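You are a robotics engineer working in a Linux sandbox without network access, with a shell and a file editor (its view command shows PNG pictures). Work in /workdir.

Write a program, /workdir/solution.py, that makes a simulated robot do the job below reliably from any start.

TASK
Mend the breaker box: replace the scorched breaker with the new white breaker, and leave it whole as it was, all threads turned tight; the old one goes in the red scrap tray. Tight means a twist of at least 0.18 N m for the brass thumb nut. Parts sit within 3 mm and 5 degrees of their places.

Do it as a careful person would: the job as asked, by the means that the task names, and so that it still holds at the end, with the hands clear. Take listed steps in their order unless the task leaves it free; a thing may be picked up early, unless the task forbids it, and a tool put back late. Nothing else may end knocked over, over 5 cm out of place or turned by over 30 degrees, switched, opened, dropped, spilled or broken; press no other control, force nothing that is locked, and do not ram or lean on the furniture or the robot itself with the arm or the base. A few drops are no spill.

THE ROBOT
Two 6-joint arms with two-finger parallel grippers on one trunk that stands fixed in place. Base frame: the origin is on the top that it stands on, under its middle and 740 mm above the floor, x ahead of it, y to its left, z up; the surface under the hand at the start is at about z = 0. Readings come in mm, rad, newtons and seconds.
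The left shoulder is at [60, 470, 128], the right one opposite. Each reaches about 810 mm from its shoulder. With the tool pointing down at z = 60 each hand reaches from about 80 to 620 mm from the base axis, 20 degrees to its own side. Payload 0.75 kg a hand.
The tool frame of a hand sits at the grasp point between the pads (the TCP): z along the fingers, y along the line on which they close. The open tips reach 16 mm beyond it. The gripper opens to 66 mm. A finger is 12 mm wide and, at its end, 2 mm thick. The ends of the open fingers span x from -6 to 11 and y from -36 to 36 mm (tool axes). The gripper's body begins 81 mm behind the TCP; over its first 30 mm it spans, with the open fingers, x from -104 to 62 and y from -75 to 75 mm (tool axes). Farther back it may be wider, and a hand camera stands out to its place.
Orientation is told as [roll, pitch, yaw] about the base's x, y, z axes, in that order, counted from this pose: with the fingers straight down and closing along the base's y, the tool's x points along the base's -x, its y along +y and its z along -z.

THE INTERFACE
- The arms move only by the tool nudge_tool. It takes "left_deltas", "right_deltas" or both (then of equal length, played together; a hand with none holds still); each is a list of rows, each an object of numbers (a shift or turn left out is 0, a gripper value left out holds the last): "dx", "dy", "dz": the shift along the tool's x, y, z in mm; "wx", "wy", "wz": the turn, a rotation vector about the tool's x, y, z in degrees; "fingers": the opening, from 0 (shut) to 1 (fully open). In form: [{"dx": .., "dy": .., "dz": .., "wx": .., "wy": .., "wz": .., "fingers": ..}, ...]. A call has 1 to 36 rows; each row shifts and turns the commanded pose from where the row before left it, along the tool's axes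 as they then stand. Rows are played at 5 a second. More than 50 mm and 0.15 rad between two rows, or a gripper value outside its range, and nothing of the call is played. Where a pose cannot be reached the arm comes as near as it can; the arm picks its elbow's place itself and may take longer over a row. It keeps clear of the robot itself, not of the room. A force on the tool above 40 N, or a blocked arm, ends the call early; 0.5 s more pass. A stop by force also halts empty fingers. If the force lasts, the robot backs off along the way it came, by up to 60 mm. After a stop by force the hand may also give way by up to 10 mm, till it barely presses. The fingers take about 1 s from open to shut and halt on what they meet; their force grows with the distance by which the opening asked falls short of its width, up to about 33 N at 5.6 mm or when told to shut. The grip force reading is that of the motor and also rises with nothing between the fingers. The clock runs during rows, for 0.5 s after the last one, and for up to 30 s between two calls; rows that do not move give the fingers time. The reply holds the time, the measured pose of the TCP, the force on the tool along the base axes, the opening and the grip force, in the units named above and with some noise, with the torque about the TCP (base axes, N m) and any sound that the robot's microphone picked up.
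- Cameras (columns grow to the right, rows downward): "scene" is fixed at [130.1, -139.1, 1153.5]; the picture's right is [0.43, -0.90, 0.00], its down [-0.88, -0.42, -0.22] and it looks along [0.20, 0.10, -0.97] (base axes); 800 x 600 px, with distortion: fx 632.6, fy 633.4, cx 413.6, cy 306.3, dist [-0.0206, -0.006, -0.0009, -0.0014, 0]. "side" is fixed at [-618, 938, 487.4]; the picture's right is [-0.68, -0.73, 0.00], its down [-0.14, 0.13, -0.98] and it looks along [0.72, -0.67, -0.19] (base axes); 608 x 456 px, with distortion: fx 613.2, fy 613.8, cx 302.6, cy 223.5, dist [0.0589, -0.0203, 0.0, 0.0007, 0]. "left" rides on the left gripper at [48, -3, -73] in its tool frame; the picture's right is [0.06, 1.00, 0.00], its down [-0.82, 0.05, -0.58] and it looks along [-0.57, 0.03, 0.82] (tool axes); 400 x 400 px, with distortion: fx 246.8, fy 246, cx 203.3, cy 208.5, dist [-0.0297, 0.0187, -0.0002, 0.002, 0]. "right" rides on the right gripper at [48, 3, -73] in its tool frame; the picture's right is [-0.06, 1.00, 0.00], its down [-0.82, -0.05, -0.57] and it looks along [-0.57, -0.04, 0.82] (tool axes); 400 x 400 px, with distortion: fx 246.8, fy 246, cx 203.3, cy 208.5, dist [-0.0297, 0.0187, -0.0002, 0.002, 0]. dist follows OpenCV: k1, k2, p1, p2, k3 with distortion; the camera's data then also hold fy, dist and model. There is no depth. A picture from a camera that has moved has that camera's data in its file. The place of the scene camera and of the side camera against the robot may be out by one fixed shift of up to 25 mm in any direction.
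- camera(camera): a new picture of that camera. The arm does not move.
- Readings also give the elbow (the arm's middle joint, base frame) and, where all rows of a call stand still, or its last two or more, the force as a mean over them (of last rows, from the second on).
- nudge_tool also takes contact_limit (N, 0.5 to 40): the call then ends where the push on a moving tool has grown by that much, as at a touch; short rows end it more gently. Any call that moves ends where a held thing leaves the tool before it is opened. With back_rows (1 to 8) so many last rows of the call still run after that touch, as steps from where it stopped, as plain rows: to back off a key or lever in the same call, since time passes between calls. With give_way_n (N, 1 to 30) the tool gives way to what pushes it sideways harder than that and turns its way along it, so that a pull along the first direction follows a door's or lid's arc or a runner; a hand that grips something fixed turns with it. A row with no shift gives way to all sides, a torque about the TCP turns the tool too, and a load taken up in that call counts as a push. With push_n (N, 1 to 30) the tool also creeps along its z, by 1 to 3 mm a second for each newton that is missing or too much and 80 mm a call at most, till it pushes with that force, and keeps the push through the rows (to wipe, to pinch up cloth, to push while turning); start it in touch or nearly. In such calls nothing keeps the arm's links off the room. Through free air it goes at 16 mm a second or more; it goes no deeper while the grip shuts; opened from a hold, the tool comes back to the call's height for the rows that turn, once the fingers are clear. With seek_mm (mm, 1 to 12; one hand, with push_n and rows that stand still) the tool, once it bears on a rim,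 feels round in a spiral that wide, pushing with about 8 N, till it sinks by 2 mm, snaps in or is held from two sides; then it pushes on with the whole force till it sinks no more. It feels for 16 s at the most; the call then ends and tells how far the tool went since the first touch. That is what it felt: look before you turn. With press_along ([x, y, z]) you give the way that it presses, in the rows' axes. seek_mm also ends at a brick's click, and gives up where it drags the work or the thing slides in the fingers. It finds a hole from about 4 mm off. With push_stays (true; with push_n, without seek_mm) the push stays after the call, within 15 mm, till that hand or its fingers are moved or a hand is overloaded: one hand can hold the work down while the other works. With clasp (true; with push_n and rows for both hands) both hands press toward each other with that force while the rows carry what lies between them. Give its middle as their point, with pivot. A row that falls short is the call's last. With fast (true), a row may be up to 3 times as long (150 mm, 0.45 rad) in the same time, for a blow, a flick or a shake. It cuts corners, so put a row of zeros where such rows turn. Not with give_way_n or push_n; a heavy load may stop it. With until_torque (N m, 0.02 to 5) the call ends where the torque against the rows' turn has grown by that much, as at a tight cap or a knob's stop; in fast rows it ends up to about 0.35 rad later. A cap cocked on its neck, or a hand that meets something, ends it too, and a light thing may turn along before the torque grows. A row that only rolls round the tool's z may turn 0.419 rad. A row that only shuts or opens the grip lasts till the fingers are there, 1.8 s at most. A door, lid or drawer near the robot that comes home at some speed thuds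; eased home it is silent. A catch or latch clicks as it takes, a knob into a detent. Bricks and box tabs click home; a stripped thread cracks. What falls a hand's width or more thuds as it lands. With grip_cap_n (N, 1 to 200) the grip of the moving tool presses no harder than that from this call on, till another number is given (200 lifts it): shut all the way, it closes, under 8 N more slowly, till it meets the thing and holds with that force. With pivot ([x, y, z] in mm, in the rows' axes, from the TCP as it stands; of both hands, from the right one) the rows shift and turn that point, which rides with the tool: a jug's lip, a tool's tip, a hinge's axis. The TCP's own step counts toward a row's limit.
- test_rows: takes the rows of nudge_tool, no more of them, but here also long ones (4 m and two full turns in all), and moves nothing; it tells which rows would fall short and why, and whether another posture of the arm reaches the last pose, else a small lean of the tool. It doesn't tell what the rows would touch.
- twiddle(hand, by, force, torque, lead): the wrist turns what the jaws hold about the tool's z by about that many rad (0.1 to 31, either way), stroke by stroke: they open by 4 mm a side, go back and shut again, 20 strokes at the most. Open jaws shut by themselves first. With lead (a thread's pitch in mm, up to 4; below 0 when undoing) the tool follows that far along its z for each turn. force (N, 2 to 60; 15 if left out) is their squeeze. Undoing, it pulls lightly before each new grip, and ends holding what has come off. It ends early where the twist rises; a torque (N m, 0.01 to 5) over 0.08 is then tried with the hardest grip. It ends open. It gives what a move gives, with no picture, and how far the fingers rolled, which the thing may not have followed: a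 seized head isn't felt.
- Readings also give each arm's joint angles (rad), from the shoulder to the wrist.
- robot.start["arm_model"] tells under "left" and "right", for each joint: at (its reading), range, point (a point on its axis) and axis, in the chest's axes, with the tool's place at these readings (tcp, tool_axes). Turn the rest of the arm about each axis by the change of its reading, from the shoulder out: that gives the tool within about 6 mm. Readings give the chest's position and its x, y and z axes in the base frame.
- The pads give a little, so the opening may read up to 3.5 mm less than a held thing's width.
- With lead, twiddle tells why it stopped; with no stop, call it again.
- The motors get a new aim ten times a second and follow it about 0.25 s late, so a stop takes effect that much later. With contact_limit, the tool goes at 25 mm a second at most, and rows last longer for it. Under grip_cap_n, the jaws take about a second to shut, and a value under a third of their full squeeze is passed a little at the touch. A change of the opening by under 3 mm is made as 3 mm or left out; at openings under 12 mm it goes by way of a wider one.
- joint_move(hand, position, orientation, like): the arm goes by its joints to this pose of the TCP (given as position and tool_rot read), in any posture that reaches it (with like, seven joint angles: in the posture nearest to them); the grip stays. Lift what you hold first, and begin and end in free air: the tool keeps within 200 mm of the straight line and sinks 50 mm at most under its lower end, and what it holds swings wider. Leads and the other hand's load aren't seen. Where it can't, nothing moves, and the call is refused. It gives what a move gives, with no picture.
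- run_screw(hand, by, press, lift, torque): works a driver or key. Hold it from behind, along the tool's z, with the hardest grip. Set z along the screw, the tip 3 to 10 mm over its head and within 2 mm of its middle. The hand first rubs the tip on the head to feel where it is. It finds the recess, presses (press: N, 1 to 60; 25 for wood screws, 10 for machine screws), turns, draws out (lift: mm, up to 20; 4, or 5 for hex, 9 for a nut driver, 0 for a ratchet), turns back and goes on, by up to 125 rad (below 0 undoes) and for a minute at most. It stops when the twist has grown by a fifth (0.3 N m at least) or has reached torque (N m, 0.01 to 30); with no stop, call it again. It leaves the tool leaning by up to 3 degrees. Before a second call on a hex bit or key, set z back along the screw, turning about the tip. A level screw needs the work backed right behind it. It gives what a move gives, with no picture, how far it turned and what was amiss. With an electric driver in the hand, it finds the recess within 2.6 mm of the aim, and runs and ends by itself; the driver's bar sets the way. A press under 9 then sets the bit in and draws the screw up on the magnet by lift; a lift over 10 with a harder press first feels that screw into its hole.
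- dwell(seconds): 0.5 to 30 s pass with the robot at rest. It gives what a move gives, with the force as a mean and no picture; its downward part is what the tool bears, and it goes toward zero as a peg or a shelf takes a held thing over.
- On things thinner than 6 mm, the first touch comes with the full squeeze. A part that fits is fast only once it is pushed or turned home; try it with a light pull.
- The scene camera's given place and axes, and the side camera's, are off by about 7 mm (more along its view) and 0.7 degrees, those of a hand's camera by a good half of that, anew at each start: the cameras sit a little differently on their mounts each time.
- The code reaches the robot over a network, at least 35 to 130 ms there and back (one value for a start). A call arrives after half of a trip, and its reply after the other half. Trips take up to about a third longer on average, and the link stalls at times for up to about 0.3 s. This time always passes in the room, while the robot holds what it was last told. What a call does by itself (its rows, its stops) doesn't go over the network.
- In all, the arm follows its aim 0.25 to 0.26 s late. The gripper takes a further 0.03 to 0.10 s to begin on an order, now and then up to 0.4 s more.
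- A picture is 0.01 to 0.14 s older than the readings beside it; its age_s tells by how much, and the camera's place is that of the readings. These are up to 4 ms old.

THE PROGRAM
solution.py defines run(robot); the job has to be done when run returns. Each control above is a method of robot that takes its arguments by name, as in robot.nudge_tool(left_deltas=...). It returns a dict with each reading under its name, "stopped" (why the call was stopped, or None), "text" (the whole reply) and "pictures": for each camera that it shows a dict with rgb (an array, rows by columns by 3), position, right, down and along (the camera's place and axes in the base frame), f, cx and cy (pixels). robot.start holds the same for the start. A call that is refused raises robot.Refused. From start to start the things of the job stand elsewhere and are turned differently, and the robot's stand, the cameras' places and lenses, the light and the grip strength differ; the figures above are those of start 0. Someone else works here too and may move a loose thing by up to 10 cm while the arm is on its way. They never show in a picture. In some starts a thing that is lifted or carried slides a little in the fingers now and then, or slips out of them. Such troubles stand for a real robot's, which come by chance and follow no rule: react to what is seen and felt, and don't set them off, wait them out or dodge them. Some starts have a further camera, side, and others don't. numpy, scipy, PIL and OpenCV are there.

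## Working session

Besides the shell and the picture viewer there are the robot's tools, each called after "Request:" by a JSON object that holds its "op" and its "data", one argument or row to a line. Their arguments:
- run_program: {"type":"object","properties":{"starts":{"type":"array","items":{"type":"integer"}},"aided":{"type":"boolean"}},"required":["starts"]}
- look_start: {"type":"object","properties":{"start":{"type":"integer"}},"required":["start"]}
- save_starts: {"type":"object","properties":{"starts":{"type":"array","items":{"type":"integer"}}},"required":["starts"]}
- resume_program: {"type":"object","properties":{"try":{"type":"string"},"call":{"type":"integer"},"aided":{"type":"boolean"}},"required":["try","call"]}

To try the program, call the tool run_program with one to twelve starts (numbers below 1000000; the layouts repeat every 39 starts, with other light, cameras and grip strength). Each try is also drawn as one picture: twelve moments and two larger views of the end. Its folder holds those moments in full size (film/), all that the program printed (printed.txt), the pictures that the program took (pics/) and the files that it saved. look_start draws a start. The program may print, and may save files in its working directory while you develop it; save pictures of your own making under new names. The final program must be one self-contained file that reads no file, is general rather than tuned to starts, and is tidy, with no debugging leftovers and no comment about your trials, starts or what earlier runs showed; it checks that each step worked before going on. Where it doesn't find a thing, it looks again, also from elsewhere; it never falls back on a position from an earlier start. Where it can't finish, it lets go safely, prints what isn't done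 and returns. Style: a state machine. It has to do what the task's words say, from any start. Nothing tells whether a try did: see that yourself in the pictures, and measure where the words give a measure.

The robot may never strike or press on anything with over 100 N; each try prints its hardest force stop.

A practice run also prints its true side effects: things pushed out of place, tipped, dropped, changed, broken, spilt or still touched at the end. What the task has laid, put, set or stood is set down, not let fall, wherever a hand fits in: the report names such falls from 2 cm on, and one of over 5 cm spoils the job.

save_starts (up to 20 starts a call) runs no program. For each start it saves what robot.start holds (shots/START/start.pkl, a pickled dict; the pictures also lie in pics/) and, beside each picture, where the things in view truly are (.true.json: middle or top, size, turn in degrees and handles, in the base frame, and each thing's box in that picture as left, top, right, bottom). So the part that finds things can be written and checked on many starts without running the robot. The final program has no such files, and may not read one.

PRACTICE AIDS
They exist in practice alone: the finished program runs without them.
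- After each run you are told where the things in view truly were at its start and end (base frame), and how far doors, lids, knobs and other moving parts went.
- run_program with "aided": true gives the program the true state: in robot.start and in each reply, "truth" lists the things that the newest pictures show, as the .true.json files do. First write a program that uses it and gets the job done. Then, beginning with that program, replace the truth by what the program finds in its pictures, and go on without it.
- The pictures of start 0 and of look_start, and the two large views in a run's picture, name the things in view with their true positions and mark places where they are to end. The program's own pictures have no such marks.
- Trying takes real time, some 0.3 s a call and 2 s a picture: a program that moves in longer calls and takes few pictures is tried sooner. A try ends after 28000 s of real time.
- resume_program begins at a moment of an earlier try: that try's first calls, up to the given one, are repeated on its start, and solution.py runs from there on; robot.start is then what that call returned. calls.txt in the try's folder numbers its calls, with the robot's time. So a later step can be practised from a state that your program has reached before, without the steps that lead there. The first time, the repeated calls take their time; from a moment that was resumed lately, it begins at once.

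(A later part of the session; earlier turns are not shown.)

```bash
cd /workdir; cat -n dev/job.py | sed -n 330,640p
```

```text
   330	        view = hand.look()
   331	        if hand.load is not None:
   332	            if not hand.holds():
   333	                raise Trouble("the %s has slipped out" % hand.load.name)
   334	            self.follow_load(view)
   335	        if bench.box is not None:
   336	            others = [(BOARD, bench.box), *bench.loose(), *hand.carried]
   337	            found = track(view, bench.assembly(), bench.box, spread(10, 4) if wide else HAND_DOUBT, 45 if wide else 12,
   338	                          others, hand.pose, [(0, 0, yaw) for yaw in (-4, 0, 4)], enough=0.66)
   339	            if found.share > 0.5 and found.count > (60 if needed else 140):
   340	                hand.correct(bench.box @ inv(found.pose) @ hand.pose)
   341	                view.camera = hand.pose @ hand.mount
   342	            elif needed:
   343	                raise Trouble("the box is not seen clearly")
   344	        return view
   345	
   346	    def follow_load(self, view):
   347	        """Correct how the load lies in the hand.  It may slide down at any time, but it takes a jolt to turn it."""
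   348	        hand, part, others = self.hand, self.hand.load, self.bench.scene()
   349	        pads, drops, least = hand.pose @ pose(PADS), (0, 5, 10, 15), 30 - 10 * part.is_nut
   350	        found = track(view, part.solid, hand.pose @ hand.grasp, SLIDE_DOUBT, 2, others, pads, drops=drops, enough=0.9 * hand.share)
   351	        self.note='%.2f/%d'%found[1:]
   352	        if hand.jolted or found.share < 0.9 * hand.share:
   353	            knocked, T = hand.jolted and part.misses > 1, hand.pose @ hand.squared_grasp()
   354	            if part is self.bench.busbar:
   355	                free = track_lean(view, part.solid, T, LEANING_DOUBT, 6, others, pads, BUSBAR_LEANS if hand.jolted else (), drops)
   356	            else:
   357	                turns = [(0, lean, 0) for lean in (range(-16, 17, 8) if knocked else (0,))]
   358	                free = track(view, part.solid, T, KNOCKED_DOUBT if knocked else GRASP_DOUBT, 4, others, pads, turns, drops, 0.6)
   359	            self.note+=' %.2f/%d'%free[1:]
   360	            if free.count > least and free.share > found.share + (0 if hand.jolted else 0.15):
   361	                found = free
   362	        if found.share > 0.45 and found.count > least:
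   363	            hand.grasp, hand.share, hand.jolted = inv(hand.pose) @ found.pose, max(found.share, hand.share), False
   364	
   365	    def overview(self):
   366	        """A picture from the scene camera, with the hands out of the way."""
   367	        self.rest()
   368	        view = View(self.robot.camera(camera="scene")["pictures"]["scene"])
   369	        view.camera = self.scene_fix @ view.camera
   370	        return view
   371	
   372	    def likely_places(self, thing):
   373	        """Where a thing was last seen, where the scene camera shows its colour, and then all over the table."""
   374	        bench = self.bench
   375	        if thing.last_seen is not None:
   376	            yield apply(thing.last_seen, thing.middle)
   377	        view, relief = self.overview(), bench.relief(without=thing)
   378	        for pixel in bench.patches(view, thing, bench.scene(thing))[:4]:
   379	            yield bench.support(view, pixel, thing.size[2] / 2, relief)
   380	        yield from lattice((200, 400), (-330, -110, 110, 330), (0,))
   381	
   382	    def find(self, thing):
   383	        """The pose of a thing whose place is not known."""
   384	        for point in self.likely_places(thing):
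   385	            self.use(self.nearest_hand(point))
   386	            for nearer in (0, 1):
   387	                self.hand.travel(self.viewpoint(point, 125 + thing.size.max() / 2 + 30 * (1 - nearer)))
   388	                self.hand.open(FULL_OPENING)
   389	                found = self.bench.detect(self.look(wide=True), thing)
   390	                if merit(found) < 0.4 + 0.07 * nearer:
   391	                    break
   392	                point = apply(found.pose, thing.middle)
   393	            else:
   394	                return found.pose
   395	        raise Trouble("the %s was not found" % thing.name)
   396	
   397	    def viewpoint(self, point, height):
   398	        """A pose from which the hand at work sees a point of the table."""
   399	        shoulder = self.hand.arm.shoulder
   400	        heading = math.degrees(math.atan2(*(point - shoulder)[1::-1]))
   401	        distance = np.clip(self.hand.distance(point) - 15, 330, 520)
   402	        return flat(*shoulder[:2], 0, heading) @ hand_pose(distance, 0, height, 0)
   403	
   404	    def spot(self, thing, view, needed=True):
   405	        """Correct the place of a loose thing; it counts as lost if it is needed and not there."""
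   406	        others, reach = self.bench.scene(thing) + self.hand.carried, 25 if needed else 5
   407	        if thing is self.bench.busbar:
   408	            found = track_lean(view, thing.solid, thing.place, spread(3, (2, 8, 3)), reach, others,
   409	                               thing.place @ pose(thing.middle), BUSBAR_LEANS if thing.last_seen is not None else ())
   410	        else:
   411	            tilt = 1 if thing.is_nut or thing is self.bench.tray else 4
   412	            found = track(view, thing.solid, thing.place, spread((6, 6, 3), (tilt, tilt, 6)), reach, others,
   413	                          turns=[(0, 0, yaw) for yaw in (-8, 0, 8)], enough=0.7)
   414	        if found.share > 0.45 and found.count > 22:
   415	            thing.place = found.pose
   416	        elif needed:
   417	            thing.lose(thing.place)
   418	            raise Trouble("the %s is not where it was" % thing.name)
   419	
   420	    def confirm(self, part):
   421	        """See that a part stays as it was left."""
   422	        self.spot(part, self.look())
   423	        self.bench.note(part, part.place)
   424	
   425	    def check_tray(self):
   426	        bench = self.bench
   427	        self.use(self.nearest_hand(bench.tray.place[:3, 3]))
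   428	        self.hand.travel(self.viewpoint(bench.tray.place[:3, 3], 190))
   429	        self.hand.open(FULL_OPENING)
   430	        view, bench.old.done = self.look(wide=True), False
   431	        for thing in (bench.tray, bench.old):
   432	            self.spot(thing, view)
   433	            bench.note(thing, thing.place)
   434	
   435	    def measure_nut(self, nut):
   436	        """Correct how high a nut stands on its stud."""
   437	        bench, view = self.bench, self.look(needed=True)
   438	        found = track(view, NUT, bench.box @ nut.seat, spread((0.5, 0.5, 3), 0.3), 5, bench.scene(nut), enough=0.6)
   439	        if found.share < 0.4:
   440	            nut.lose(bench.pose_of(nut))
   441	            raise Trouble("the %s is not on its stud" % nut.name)
   442	        nut.seat = raised(nut.home, (inv(bench.box @ nut.home) @ found.pose)[2, 3])
   443	
   444	    # ---- planning ----
   445	
   446	    def nearest_hand(self, point):
   447	        return min(self.hands.values(), key=lambda hand: hand.distance(point))
   448	
   449	    def own_hand(self, part):
   450	        return self.nearest_hand((self.bench.box @ part.home)[:3, 3])
   451	
   452	    def plan_grip(self, part):
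   453	        """The hand, the grip and the opening with which to take a part as it lies."""
   454	        bench, place = self.bench, self.bench.pose_of(part)
   455	        own, options = self.own_hand(part), []
   456	        if part.seat is not None:
   457	            grip = next(g for g in part.grips if g.lean == part.lean and abs(wrap(hand_yaw(g.pose) - part.yaw)) < 1)
   458	            return own, grip, NUT_OPENING if part.is_nut else grip.width + 14
   459	        close, wide = (bench.relief(margin, part) for margin in (2, 8))
   460	        for grip, hand in itertools.product(part.grips, self.hands.values()):
   461	            goal = place @ grip.pose
   462	            if hand_tilt(goal) > 50 or abs(goal[2, 1]) > 0.4:
   463	                continue
   464	            cost = 0.3 * hand_tilt(goal) + 30 * (hand is not own)
   465	            cost += abs(grip.lean - part.lean) if grip.fitting else 40 + tilt_of(part.best_lying(inv(grip.pose)))
   466	            cost += 0.03 * abs(wrap(hand_yaw(goal) - math.degrees(math.atan2(*(goal[:3, 3] - hand.arm.shoulder)[1::-1]))))
   467	            for spare, relief, penalty in ((14, wide, 0), (14, close, 6), (7, close, 14)):
   468	                points = hand_points(grip.width + spare)
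   469	                if min(relief.room(apply(backed(goal, back), points)) for back in (0, 15, 30, 45)) > 1:
   470	                    options.append((cost + penalty, len(options), hand, grip, grip.width + spare))
   471	                    break
   472	        for _, _, hand, grip, opening in sorted(options):
   473	            if hand.reaches(place @ grip.pose, most=6) and hand.reaches(backed(place @ grip.pose, 60), most=16):
   474	                return hand, grip, opening
   475	        part.lose(place)
   476	        raise Trouble("the %s cannot be gripped as it lies" % part.name)
   477	
   478	    def plan_spot(self, part):
   479	        """The pose in which to set the load down: as upright as the grip allows, and clear of other things."""
   480	        bench, hand = self.bench, self.hand
   481	        lying, bare = part.best_lying(hand.grasp), bench.relief()
   482	        to_tray = part is bench.old and not bench.tray.lost
   483	        near = bench.relief(2 if part is bench.busbar else 8)
   484	        yaw = yaw_of(hand.pose @ hand.grasp @ inv(lying))
   485	        if to_tray:
   486	            turns = (yaw - yaw_of(bench.tray.place) + change for change in sorted(range(-180, 180, 30), key=abs))
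   487	            spots = (bench.tray.place @ flat(0, 0, TRAY_FLOOR, each) @ lying for each in turns)
   488	        elif part is bench.busbar and tilt_of(lying) < 25:
   489	            places = sorted(range(-350, 351, 10), key=lambda y: abs(y - part.parking[1]))
   490	            spots = (bench.box @ pose((BOARD_FRONT - EDGE_GAP, y, 0)) @ turned(y=6) for y in places)
   491	            spots = (spot for spot in spots if bare.is_level(apply(spot, part.shell - (14, 0, 0)), 10))
   492	        else:
   493	            spots = (flat(*point, yaw + change) @ lying for point, change in bench.free_spots(apply(bench.box, part.parking)))
   494	            spots = (spot for spot in spots if bare.is_level(apply(spot, part.shell), 10))
   495	        points = hand_points(hand.grip.width + 14)
   496	        for spot in spots:
   497	            goal = spot @ inv(hand.grasp)
   498	            if ((to_tray or 270 < self.own_hand(part).distance(goal[:3, 3]) < 545)
   499	                    and near.room(apply(goal, points)) > 0 and hand.reaches(goal) and hand.reaches(raised(goal, 60), 10)):
   500	                return spot
   501	        raise Trouble("there is no room for the %s" % part.name)
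   502	
   503	    # ---- handling ----
   504	
   505	    def use(self, hand):
   506	        if hand is not self.hand:
   507	            self.rest()
   508	            self.hand = hand
   509	
   510	    def rest(self):
   511	        goal = hand_pose(310, math.copysign(440, self.hand.arm.shoulder[1]), 290, 0)
   512	        if apart(self.hand.pose, goal)[0] > 40:
   513	            self.hand.travel(goal, rest=1)
   514	
   515	    def touch_down(self, spot):
   516	        hand = self.hand
   517	        hand.settle(raised(spot, 20) @ inv(hand.grasp), 1.5, 3.5, 1.5, hand.grasp[:3, 3])
   518	        hand.move(raised(spot, 8) @ inv(hand.grasp), step=4, free=False)
   519	        for _ in range(4):
   520	            height = hand.pose[2, 3]
   521	            hand.push(2, rows=10)
   522	            if hand.pose[2, 3] > height - 13:
   523	                return
   524	        raise Trouble("the %s does not come to rest" % hand.load.name)
   525	
   526	    def press(self):
   527	        """Push harder and harder till a catch snaps, and ease off; tells whether one did."""
   528	        hand, snaps = self.hand, self.hand.snaps
   529	        for force in (10, 16, 23, 30):
   530	            if hand.snaps == snaps:
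   531	                hand.push(force)
   532	        hand.push(1)
   533	        return hand.snaps > snaps
   534	
   535	    def let_go(self, part):
   536	        """Open and draw back."""
   537	        hand = self.hand
   538	        if not hand.holds():
   539	            raise Trouble("the %s has slipped out" % part.name)
   540	        part.place, part.last_seen = hand.pose @ hand.grasp, None
   541	        hand.call(hand.relax_rows())
   542	        hand.open(NUT_OPENING if part.is_nut else hand.grip.width + 14)
   543	        hand.move(hand.reach(backed(hand.pose, 30), hand.angles)[0], step=6, rest=1)
   544	
   545	    def over_home(self, height):
   546	        """The pose of the hand that holds its load so high over its home."""
   547	        return raised(self.bench.box @ self.hand.load.home, height) @ inv(self.hand.grasp)
   548	
   549	    def load_height(self):
   550	        return (inv(self.bench.box @ self.hand.load.home) @ self.hand.pose @ self.hand.grasp)[2, 3]
   551	
   552	    def sink(self):
   553	        """Lower the load toward its home in short steps, keeping it in line; tells whether it got down."""
   554	        hand, stalls, lead, looked = self.hand, 0, np.zeros(3), self.load_height()
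   555	        floor = 10 if hand.load.is_nut else 4
   556	        while stalls < 4 and not (stalls and hand.force[2] > 8) and self.load_height() > floor + 1:
   557	            if self.load_height() < looked - 28:
   558	                self.look()
   559	                looked = self.load_height()
   560	            height = self.load_height()
   561	            off = hand.miss(self.over_home(height), hand.grasp[:3, 3])[:3]
   562	            lead = np.clip(0.85 * lead + 0.7 * (off - np.clip(off, -0.9, 0.9)), -4, 4)
   563	            hand.adjust(pose(lead) @ self.over_home(max(height - 4, floor - 1) - 2 * stalls), spread((0.5, 0.5, 1.2), 0.5),
   564	                        hand.grasp[:3, 3], free=False)
   565	            stalls = stalls + 1 if self.load_height() > height - 0.8 else 0
   566	        return self.load_height() < floor + 2.5
   567	
   568	    def over_nut(self, nut, height, yaw=None):
   569	        """The pose of the hand on the axis of a nut; its roll stays as it is unless a yaw is given."""
   570	        yaw = hand_yaw(inv(self.bench.box) @ self.hand.pose) if yaw is None else yaw
   571	        return self.bench.pose_of(nut) @ hand_pose(0, 0, height, yaw)
   572	
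   573	    def go_to_nut(self, nut):
   574	        self.use(self.own_hand(nut))
   575	        hand = self.hand
   576	        hand.travel(self.over_nut(nut, 80, nut.yaw), rest=1)
   577	        hand.open(NUT_OPENING)
   578	        self.look(wide=True, needed=True)
   579	        hand.move(self.over_nut(nut, 46, nut.yaw), step=15)
   580	        self.measure_nut(nut)
   581	        hand.settle(self.over_nut(nut, 42), 0.8, 4)
   582	        hand.move(self.over_nut(nut, 22.5), step=5)
   583	
   584	    def release_nut(self, nut):
   585	        """Open, roll to where the camera faces the breakers, and measure the nut."""
   586	        hand = self.hand
   587	        hand.open(NUT_OPENING)
   588	        facing = wrap(hand.wrist + hand_yaw(inv(self.bench.box) @ hand.pose) - nut.yaw)
   589	        hand.call(hand.roll_rows(facing - hand.wrist))
   590	        self.measure_nut(nut)
   591	
   592	    def leave_nut(self, nut):
   593	        hand = self.hand
   594	        hand.open(NUT_OPENING)
   595	        hand.move(backed(hand.pose, 24), step=6)
   596	        hand.move(self.over_nut(nut, 46, nut.yaw), rest=1)
   597	        self.measure_nut(nut)
   598	
   599	    def grip_nut(self, nut, wrist, force, offset=pose()):
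   600	        """Roll the open hand round the nut to an angle of the wrist, and grip."""
   601	        hand = self.hand
   602	        if apart(hand.pose, self.over_nut(nut, 21.5))[0] > 9:
   603	            raise Trouble("the hand has come off the %s" % nut.name)
   604	        hand.call([hand.fingers_row(NUT_OPENING)] + hand.roll_rows(wrist - hand.wrist))
   605	        hand.settle(self.over_nut(nut, 21.5) @ offset, 1.0, 1.5, 1.2)
   606	        hand.shut(force)
   607	        if abs(hand.width - 24.5) > 3:
   608	            raise Trouble("the grip on the %s is not right" % nut.name)
   609	
   610	    def stroke(self, nut, degrees, force):
   611	        """Grip a nut and turn it clockwise."""
   612	        self.grip_nut(nut, -degrees / 2, force)
   613	        self.hand.call(self.hand.roll_rows(degrees))
   614	        nut.seat = raised(nut.home, np.clip(nut.height - degrees / 360, 0, THREAD_LENGTH))
   615	
   616	    def turn_until(self, twist, steps, readings):
   617	        """Turn the held nut by these steps, till the mean of the last readings reaches a twist; tells whether it did."""
   618	        hand, felt = self.hand, [0.0] * readings
   619	        for step in steps:
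   620	            hand.call(hand.roll_rows(step) + [STILL] * 2)
   621	            felt.append(hand.twist)
   622	            if np.mean(felt[-readings:]) > twist:
   623	                return True
   624	        return False
   625	
   626	
   627	def run(robot):
   628	    job = Job(robot)
   629	    state = job.choose
   630	    while state is not None:
   631	        state = job.step(state)
```

```bash
cd /workdir; cat dev/parts.py
```

```text
# --------------------------------------------------------------------------
# The things, in mm.  Box frame: origin on the table under the middle of the
# case, x toward the busbar, y along the row of breakers.
# --------------------------------------------------------------------------
GREY, WHITE, CREAM, SLATE = (195, 195, 195), (215, 215, 215), (215, 210, 175), (130, 130, 135)
RED, GREEN, BLUE, BLACK = (200, 55, 55), (55, 125, 60), (45, 80, 160), (50, 50, 50)
BROWN, WOOD, REDWOOD, BEAM = (95, 70, 45), (95, 55, 30), (135, 75, 50), (205, 170, 120)
BRASS, BORE, STEEL, ORANGE, SCRAP_RED = (190, 143, 50), (85, 65, 25), (165, 165, 165), (190, 90, 34), (150, 47, 42)
BOARD_TOP, BOARD_FRONT, TRAY_FLOOR = 12.0, -125.0, 4.0
THREAD_LENGTH = 6.0                                    # of a nut, at 1 mm a turn
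PADS, TIPS = np.array([[3, 0, 10.5], [3.5, 0, 16]])    # the middle of the pads and of the fingertips in the tool frame


def breaker(body, mark):
    blocks = [(-40, 40, -17.5, 17.5, 0, 43.8, body), (-22.3, 22.3, -17.5, 17.5, 43.8, 66.2, body),
              (-11.8, -4.1, -15, 15, 66.2, 72.6, mark)]
    stripe = [] if mark == BLACK else [(16.1, 19.9, -16.2, 16.2, 66.2, 66.3, mark)]
    holes_and_screws = [(x, y, 2.6, 43.8, 43.9, paint) for x, paint in ((31.2, BLACK), (-31.2, WHITE)) for y in (-9, 9)]
    return Solid(blocks + stripe, holes_and_screws)


COVER = Solid([(-72, -24, -102, 102, 27, 30, GREY), (24, 72, -102, 102, 27, 30, GREY),
               (-24, 24, 55.5, 102, 27, 30, GREY), (-24, 24, -102, -55.5, 27, 30, GREY),
               (-72, -70.5, -102, 102, 0, 27, GREY), (70.5, 72, -102, 102, 0, 27, GREY),
               (-70.5, 70.5, 100.5, 102, 0, 27, GREY), (-70.5, 70.5, -102, -100.5, 0, 27, GREY),
               (24.4, 50.4, -59.2, 59.2, 30, 45.2, GREY), (-54.3, -45.4, -24.2, 24.2, 30, 48, GREY)])
NUT = Solid(drums=[(0, 0, 12.3, 6, 16, BRASS), (0, 0, 6, 0, 6, BRASS), (0, 0, 2.6, -0.05, 16.05, BORE)])
BUSBAR = Solid([(-5.8, 6.8, -53, 53, 7.9, 12.9, ORANGE), (-1, 6.2, -19.7, 19.7, 12.9, 27.3, ORANGE)],
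               [(0, y, 1.2, 0, 7.9, ORANGE) for y in (-45, -27, -9, 9, 27, 45)],
               sharp=lambda x, y, z: z > 8 or abs(x) > 2 or abs(y) > 50, creases=False)
CASE = Solid([(61.5, 69.8, -99.7, 99.7, 12, 41.6, REDWOOD), (-69.8, -61.5, -99.7, 99.7, 12, 41.6, REDWOOD),
              (-61.5, 61.5, 91.2, 99.7, 12, 41.6, REDWOOD), (-61.5, 61.5, -99.7, -91.2, 12, 41.6, REDWOOD),
              (-61.5, 61.5, -91.2, 91.2, 12, 19, WOOD),
              (-61, 61, 71.1, 91, 19, 68.6, BEAM), (-61, 61, -91, -71.1, 19, 68.6, BEAM)],
             [(0, y, 2.1, 68.6, 90, STEEL) for y in (-81, 81)])
TRAY = Solid([(-60, 60, -60, 60, 0, TRAY_FLOOR, SCRAP_RED)]
             + [(x, x + 2, -60, 60, 0, 33, SCRAP_RED) for x in (-60, 58)]
             + [(-60, 60, y, y + 2, 0, 33, SCRAP_RED) for y in (-60, 58)]
             + [(x, x + 5, -65, 65, 33, 34.5, SCRAP_RED) for x in (-65, 60)]
             + [(-65, 65, y, y + 5, 33, 34.5, SCRAP_RED) for y in (-65, 60)],
             sharp=lambda x, y, z: z > 34 and max(abs(x), abs(y)) > 64 and min(abs(x), abs(y)) < 52)
BOARD = Solid([(BOARD_FRONT, 205, -400, 400, 0, BOARD_TOP, TEAL)])
CLEATS = Solid([(-81, 81, -26, 26, 12, 22, BEAM), (-26, 26, -111, 111, 12, 22, BEAM)])
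BEYOND_BOARD = Solid([(192 + 30 * k, 420, -600, 600, 0, 38 + 42 * k, BLACK) for k in range(5)]
                     + [(-125, 420, 408, 600, 0, 90, BLACK)])
ROBOT_FEET = Solid(drums=[(0, 0, 52, 0, 60, BLACK), (0, 0, 30, 0, 900, BLACK)]
                   + [(20, y, 110, 0, 200, BLACK) for y in (-470, 470)])

Grip = collections.namedtuple("Grip", "pose width lean fitting")     # pose: the tool's, in the frame of the part


def grips_at(point, yaws, width, most_lean, fitting=True):
    """Ways to take a part with the pads at a point; the fitting ones serve to put it into the box."""
    leans = np.arange(-most_lean, most_lean + 1, 4)
    return [Grip(hand_pose(*point, yaw) @ turned(y=lean) @ pose(-PADS), width, lean, fitting and abs(lean) <= 12)
            for yaw in yaws for lean in leans]


class Thing:
    """Something to be found.  Its lyings are the ways it can rest, the proper one first."""

    def __init__(self, name, solid, colours, lyings=((0, 0),), period=360):
        self.name, self.solid, self.colours, self.period = name, solid, colours, period
        self.is_nut = solid is NUT
        self.corners = np.vstack(solid.hulls)
        low, high = self.corners.min(0), self.corners.max(0)
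        self.middle, self.size = (low + high) / 2, high - low
        self.shell = lattice(*(np.linspace(a, b, int((b - a) / 9) + 2) for a, b in zip(low, high)))
        self.lyings = [self.rested(turned(*each)) for each in lyings]
        self.place = None                              # its pose while it lies about
        self.seat = None                               # its pose in the box frame while it is in the box
        self.last_seen = None                          # its pose when it was lost
        self.done = False

    @property
    def lost(self):
        return self.place is None and self.seat is None

    def lose(self, T):
        self.last_seen, self.place, self.seat, self.done = T, None, None, False

    def rested(self, T):
        """T, shifted to rest on the origin."""
        return pose(-np.r_[apply(T, self.middle)[:2], apply(T, self.corners)[:, 2].min()]) @ T


class Part(Thing):
    """A part of the box.

    home: its place in the box frame; yaw, lean: those of the hand which takes it from there; entry: the height over
    its home at which it meets the other parts; parking: where it had best wait; catch: if it snaps in, the point on its
    top at which to press it.
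    """

    def __init__(self, name, solid, colours, lyings, grips, home, yaw, entry, parking, lean=0, catch=None):
        super().__init__(name, solid, colours, lyings)
        self.grips, self.yaw, self.lean = grips, yaw, lean
        self.entry, self.parking, self.catch = entry, np.r_[parking, 0], catch
        self.home = self.seat = pose(home)
        self.astray = False                            # it has toppled, or it lies in the way
        self.loosened = False
        self.misses = 0                                # tries at putting it in since it was taken up

    @property
    def height(self):
        """How far over its home it sits."""
        return self.seat[2, 3] - self.home[2, 3]

    def seat_at(self, T):
        """How it sits if it is seen at this pose in the box frame; None if that is not at its home."""
        off = inv(self.home) @ T
        yaw, height = 0.0 if self.is_nut else yaw_of(off), off[2, 3]
        most_turn, most_height = (10, 11) if self.is_nut else (5, 3)
        if math.hypot(*off[:2, 3]) > 2.5 or max(tilt_of(off), abs(yaw)) > most_turn or abs(height) > most_height:
            return None
        return self.home @ flat(*off[:3, 3], yaw) if self.solid is COVER else raised(self.home, height)

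    def best_lying(self, grasp):
        """The most upright way in which a hand that holds the part so can set it down."""
        held = [hand_pose(0, 0, 0, 0) @ turned(y=lean) @ grasp for lean in range(-52, 53, 2)]
        for lying in self.lyings:
            up = lying[2, :3]
            ups = [unit(T[2, :3] * (1, 1, 0)) if self.is_nut and abs(up[2]) < 0.5 else up for T in held]
            misses = [np.cross(T[:3, :3] @ each, (0, 0, 1)) if T[2, :3] @ each > 0.97 else None for T, each in zip(held, ups)]
            for size, index in sorted((np.linalg.norm(miss), k) for k, miss in enumerate(misses) if miss is not None):
                T = self.rested(pose(axes=turn(misses[index] * min(1, 0.07 / (size + 1e-9)))) @ held[index])
                if apply(T @ inv(grasp), HAND_BODY)[:, 2].min() > 0:
                    return T
        return self.rested(held[len(held) // 2])


def make_nut(side, sign):
    yaws = range(0, 360, 30)
    grips = grips_at((0, 0, 10), yaws, 24.5, 12) + [grip for z in (5.5, 11.5) for grip in grips_at((0, 0, z), yaws, 24.5, 180, False)]
    return Part(side + " thumb nut", NUT, (BRASS, WHITE), ((0, 0), (0, 44), (0, 90), (0, 180)), grips,
                home=(0, 81 * sign, 73), yaw=-90 * sign, entry=17, parking=(0, 150 * sign))


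def make_breaker(name, body, mark, y=0):
    grips = grips_at((0, 0, 54.5), (90, -90), 44.5, 60)
    grips += [grip for x in (-22, 22) for grip in grips_at((x, 0, 25), (0, 180), 35.0, 180, False)]
    return Part(name, breaker(body, mark), (body,), ((0, 0), (90, 0), (-90, 0), (0, 90), (0, -90)), grips,
                home=(0, y, 20), yaw=90, entry=72.6, parking=(0, -200), catch=(8, 0, 66.2))


def make_cover():
    return Part("cover", COVER, (GREY,), ((0, 0),), grips_at((-49.85, 0, 40), (90, -90), 9.0, 12),
                home=(0, 0, 43), yaw=90, entry=23, parking=(-213, -145))


def make_busbar():
    grips = grips_at((3, 0, 23), (0,), 39.0, 64) + grips_at((3, 0, 23), (180,), 39.0, 64, False)
    return Part("busbar", BUSBAR, (ORANGE,), ((0, 0), (0, 90), (0, -110)), grips,
                home=(31.2, 0, 56), yaw=0, entry=8, parking=(BOARD_FRONT, 40), lean=-8, catch=(2.6, 0, 27.3))


class Relief:
    """The heights of things over the table, spread sideways by a margin."""
    CELL, CORNER, SHAPE = 2.0, np.array([-200.0, -720.0]), (480, 720)

    def __init__(self, placed, margin=0.0):
        self.heights = np.zeros(self.SHAPE, np.float32)
        for hull in sorted(Group(placed).hulls, key=lambda hull: hull[:, 2].max()):
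            cv2.fillConvexPoly(self.heights, cv2.convexHull(self.cells(hull)[:, ::-1].copy()), float(hull[:, 2].max()))
        width = 2 * round(margin / self.CELL) + 1
        self.heights = cv2.dilate(self.heights, cv2.getStructuringElement(cv2.MORPH_ELLIPSE, (width, width)))

    def cells(self, points):
        return np.round((points[:, :2] - self.CORNER) / self.CELL).astype(np.int32)

    def at(self, points):
        return self.heights[tuple(np.clip(self.cells(points), 0, np.subtract(self.SHAPE, 1)).T)]

    def is_level(self, points, margin):
        """Whether the ground under these points and round them is bare and of one height."""
        heights = self.at((points[:, None] + lattice(*[(-margin, 0, margin)] * 2, (0,))).reshape(-1, 3))
        return heights.min() == heights.max() <= BOARD_TOP

    def room(self, points):
        """How far these points could go down."""
        return (points[:, 2] - self.at(points)).min()


class Bench:
    """What is known of the things on the table."""
    AREA = ((30, 535), (-500, 500))                    # where things are looked for
    LYING_DOUBT = spread((10, 10, 4), (5, 5, 8))

    def __init__(self):
        self.nuts = [make_nut("left", 1), make_nut("right", -1)]
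        self.cover, self.busbar = make_cover(), make_busbar()
        self.old, self.new = make_breaker("scorched breaker", BROWN, BLACK), make_breaker("new breaker", WHITE, BLUE)
        self.neighbours = [make_breaker("main switch", SLATE, RED, 36), make_breaker("lighting breaker", CREAM, GREEN, -36)]
        self.parts = [*self.nuts, self.cover, self.busbar, self.old, self.new, *self.neighbours]
        self.new.seat = None
        for part in self.neighbours:
            part.done = True
        self.tray = Thing("scrap tray", TRAY, (SCRAP_RED,), period=90)
        self.case = Thing("breaker box", self.assembly(), (GREY,))
        self.case.lyings = [raised(pose(), -BOARD_TOP)]
        self.strangers = []                            # (solid, pose) of unknown things that were felt in the way

    @property
    def box(self):
        return self.case.place

    def pose_of(self, thing):
        return thing.place if thing.seat is None else self.box @ thing.seat

    def due(self):
        """The part that the job asks for next, or None."""
        if self.old.seat is not None:
            return next(part for part in self.parts if part.seat is not None)
        order = (self.old, *self.neighbours, self.new, self.busbar, self.cover, *self.nuts[::-1])
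        return next((part for part in order if not part.done), None)

    def open_catches(self):
        """How many catches are yet to be shut, once the scorched breaker is out."""
        return sum(not part.done for part in (self.busbar, self.new, *self.neighbours))

    def note(self, thing, T):
        """Take down where a thing is: at its home, in the tray, or lying about."""
        if thing is self.tray:
            thing.place = flat(*T[:2, 3], Relief([(BOARD, self.box)]).at(T[None, :3, 3])[0], yaw_of(T))
        else:
            thing.seat = thing.seat_at(inv(self.box) @ T)
            thing.place, thing.done = (T, False) if thing.seat is None else (None, thing.done)
            resting = apply(T, thing.corners)[:, 2].min()
            thing.astray = thing.seat is None and (tilt_of(T) > 25 or resting > BOARD_TOP + 14)
        if self.old.place is not None and self.tray.place is not None:
            inside = apply(inv(self.tray.place) @ self.old.place, self.old.corners)
            self.old.done = np.abs(inside[:, :2]).max() < 66 and inside[:, 2].min() < TRAY_FLOOR + 10
            self.old.astray &= not self.old.done

    def assembly(self, without=None):
        return Group([(CASE, pose())] + [(p.solid, p.seat) for p in self.parts if p.seat is not None and p is not without])

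    def loose(self, without=None):
        return [(t.solid, t.place) for t in (self.tray, *self.parts) if t.place is not None and t is not without]

    def scene(self, without=None):
        """All that is known to be in sight, as (solid, pose)."""
        if self.box is None:
            return [(BOARD, pose((320, 0, 0)))]
        return [(BOARD, self.box), (self.assembly(without), self.box)] + self.loose(without)

    def relief(self, margin=0.0, without=None):
        fixed = [] if self.box is None else [(CLEATS, self.box), (BEYOND_BOARD, self.box), (ROBOT_FEET, pose())]
        return Relief(self.scene(without) + fixed + self.strangers, margin)

    def free_spots(self, wish):
        """Points on the table or the board, each with turns to try, the nearest to a wish first."""
        points = lattice(range(60, 501, 10), range(-400, 401, 10), (0,))
        points[:, 2] = self.relief().at(points)
        points, turns = points[points[:, 2] <= BOARD_TOP], np.arange(-180, 180, 30)
        cost = np.linalg.norm(points - wish, axis=1)[:, None] + np.abs(turns)
        return ((points[k // len(turns)], turns[k % len(turns)]) for k in cost.argsort(None))

    def patches(self, view, thing, others):
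        """Pixels at which a patch of the thing's colour and size shows that is no known thing, the likeliest first."""
        known, found = Group(others), []
        level = BOARD_TOP + thing.size[2] / 2
        scale = view.focal[0] / (view.eye[2] - level) * 0.85
        blur = max(1.5, 0.22 * thing.size.max() * scale)
        for rank, colour in enumerate(thing.colours):
            alike = [hull for hull, paint in zip(known.hulls, known.colours) if tinted(chroma(paint), colour, 0.05)]
            mask = view.shows(colour) & (view.free > 0) & ~view.shadow(alike, 2 + round(3 * scale))
            mask = cv2.morphologyEx(mask.astype(np.float32), cv2.MORPH_OPEN, np.ones((2 + round(2 * scale),) * 2))
            density = cv2.GaussianBlur(mask, (0, 0), blur) - 0.7 * cv2.GaussianBlur(mask, (0, 0), 2.5 * blur)
            peaks = (density == cv2.dilate(density, np.ones((int(2 * blur) + 3,) * 2))) & (density > 0.04)
            for row, column in np.argwhere(peaks):
                ray = view.rays((column, row))[0]
                x, y, _ = view.eye + ray * (level - view.eye[2]) / min(ray[2], -1e-3)
                if self.AREA[0][0] < x < self.AREA[0][1] and self.AREA[1][0] < y < self.AREA[1][1]:
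                    found.append((rank - density[row, column], (column, row)))
        return [pixel for _, pixel in sorted(found)]

    @staticmethod
    def support(view, pixel, height, relief):
        """The point that bears a thing whose middle, so high above it, is seen at this pixel."""
        ray = view.rays(pixel)[0]
        points = view.eye + ray * ((np.arange(100, -1, -1.0) + height - view.eye[2]) / ray[2])[:, None] - (0, 0, height)
        return points[np.argmax(points[:, 2] <= relief.at(points) + 0.01)]

    def detect_fallen(self, view, thing, others, relief):
        """The best fit of a part that has sunk straight down from where it was lost, onto what is below."""
        last, middle = thing.last_seen, apply(thing.last_seen, thing.middle)
        guesses = [swung(last, middle, np.radians(each)) for each in lattice(*[range(-30, 31, 15)] * 2, (-12, 0, 12))]
        guesses = [raised(T, -relief.room(apply(T, thing.solid.points))) for T in guesses]
        pivot = pose(apply(guesses[len(guesses) // 2], thing.middle))
        return align(view, thing.solid, guesses, self.LYING_DOUBT, 30, others, pivot, slack=8, keep=4)

    def detect(self, view, thing):
        """The best fit of a thing anywhere in a view, lying in any of its ways."""
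        others, relief = self.scene(thing), self.relief(without=thing)
        best, reach = Fit(None, 0.0, 0), 10 + 0.42 * thing.size.max()
        if thing in self.parts and thing.last_seen is not None:
            home = self.box @ thing.home
            at_home = track(view, thing.solid, home, spread((1, 1, 4), 1.5), 4, others, drops=(0, -6))
            if at_home.share > 0.65 and at_home.count > 40 and apart(home, thing.last_seen)[0] < 150:
                return at_home
            best = self.detect_fallen(view, thing, others, relief)
        for pixel in self.patches(view, thing, others)[:3]:
            if merit(best) > 0.6:
                break
            for lying in thing.lyings:
                point = self.support(view, pixel, apply(lying, thing.middle)[2], relief)
                round_one = thing.is_nut and abs(lying[2, 2]) > 0.9
                guesses = [flat(*point, yaw) @ lying for yaw in range(0, 1 if round_one else thing.period, 12)]
                found = align(view, thing.solid, guesses, self.LYING_DOUBT, reach, others, flat(*point), slack=6, keep=3)
                best = max(best, found, key=merit)
        return best
```

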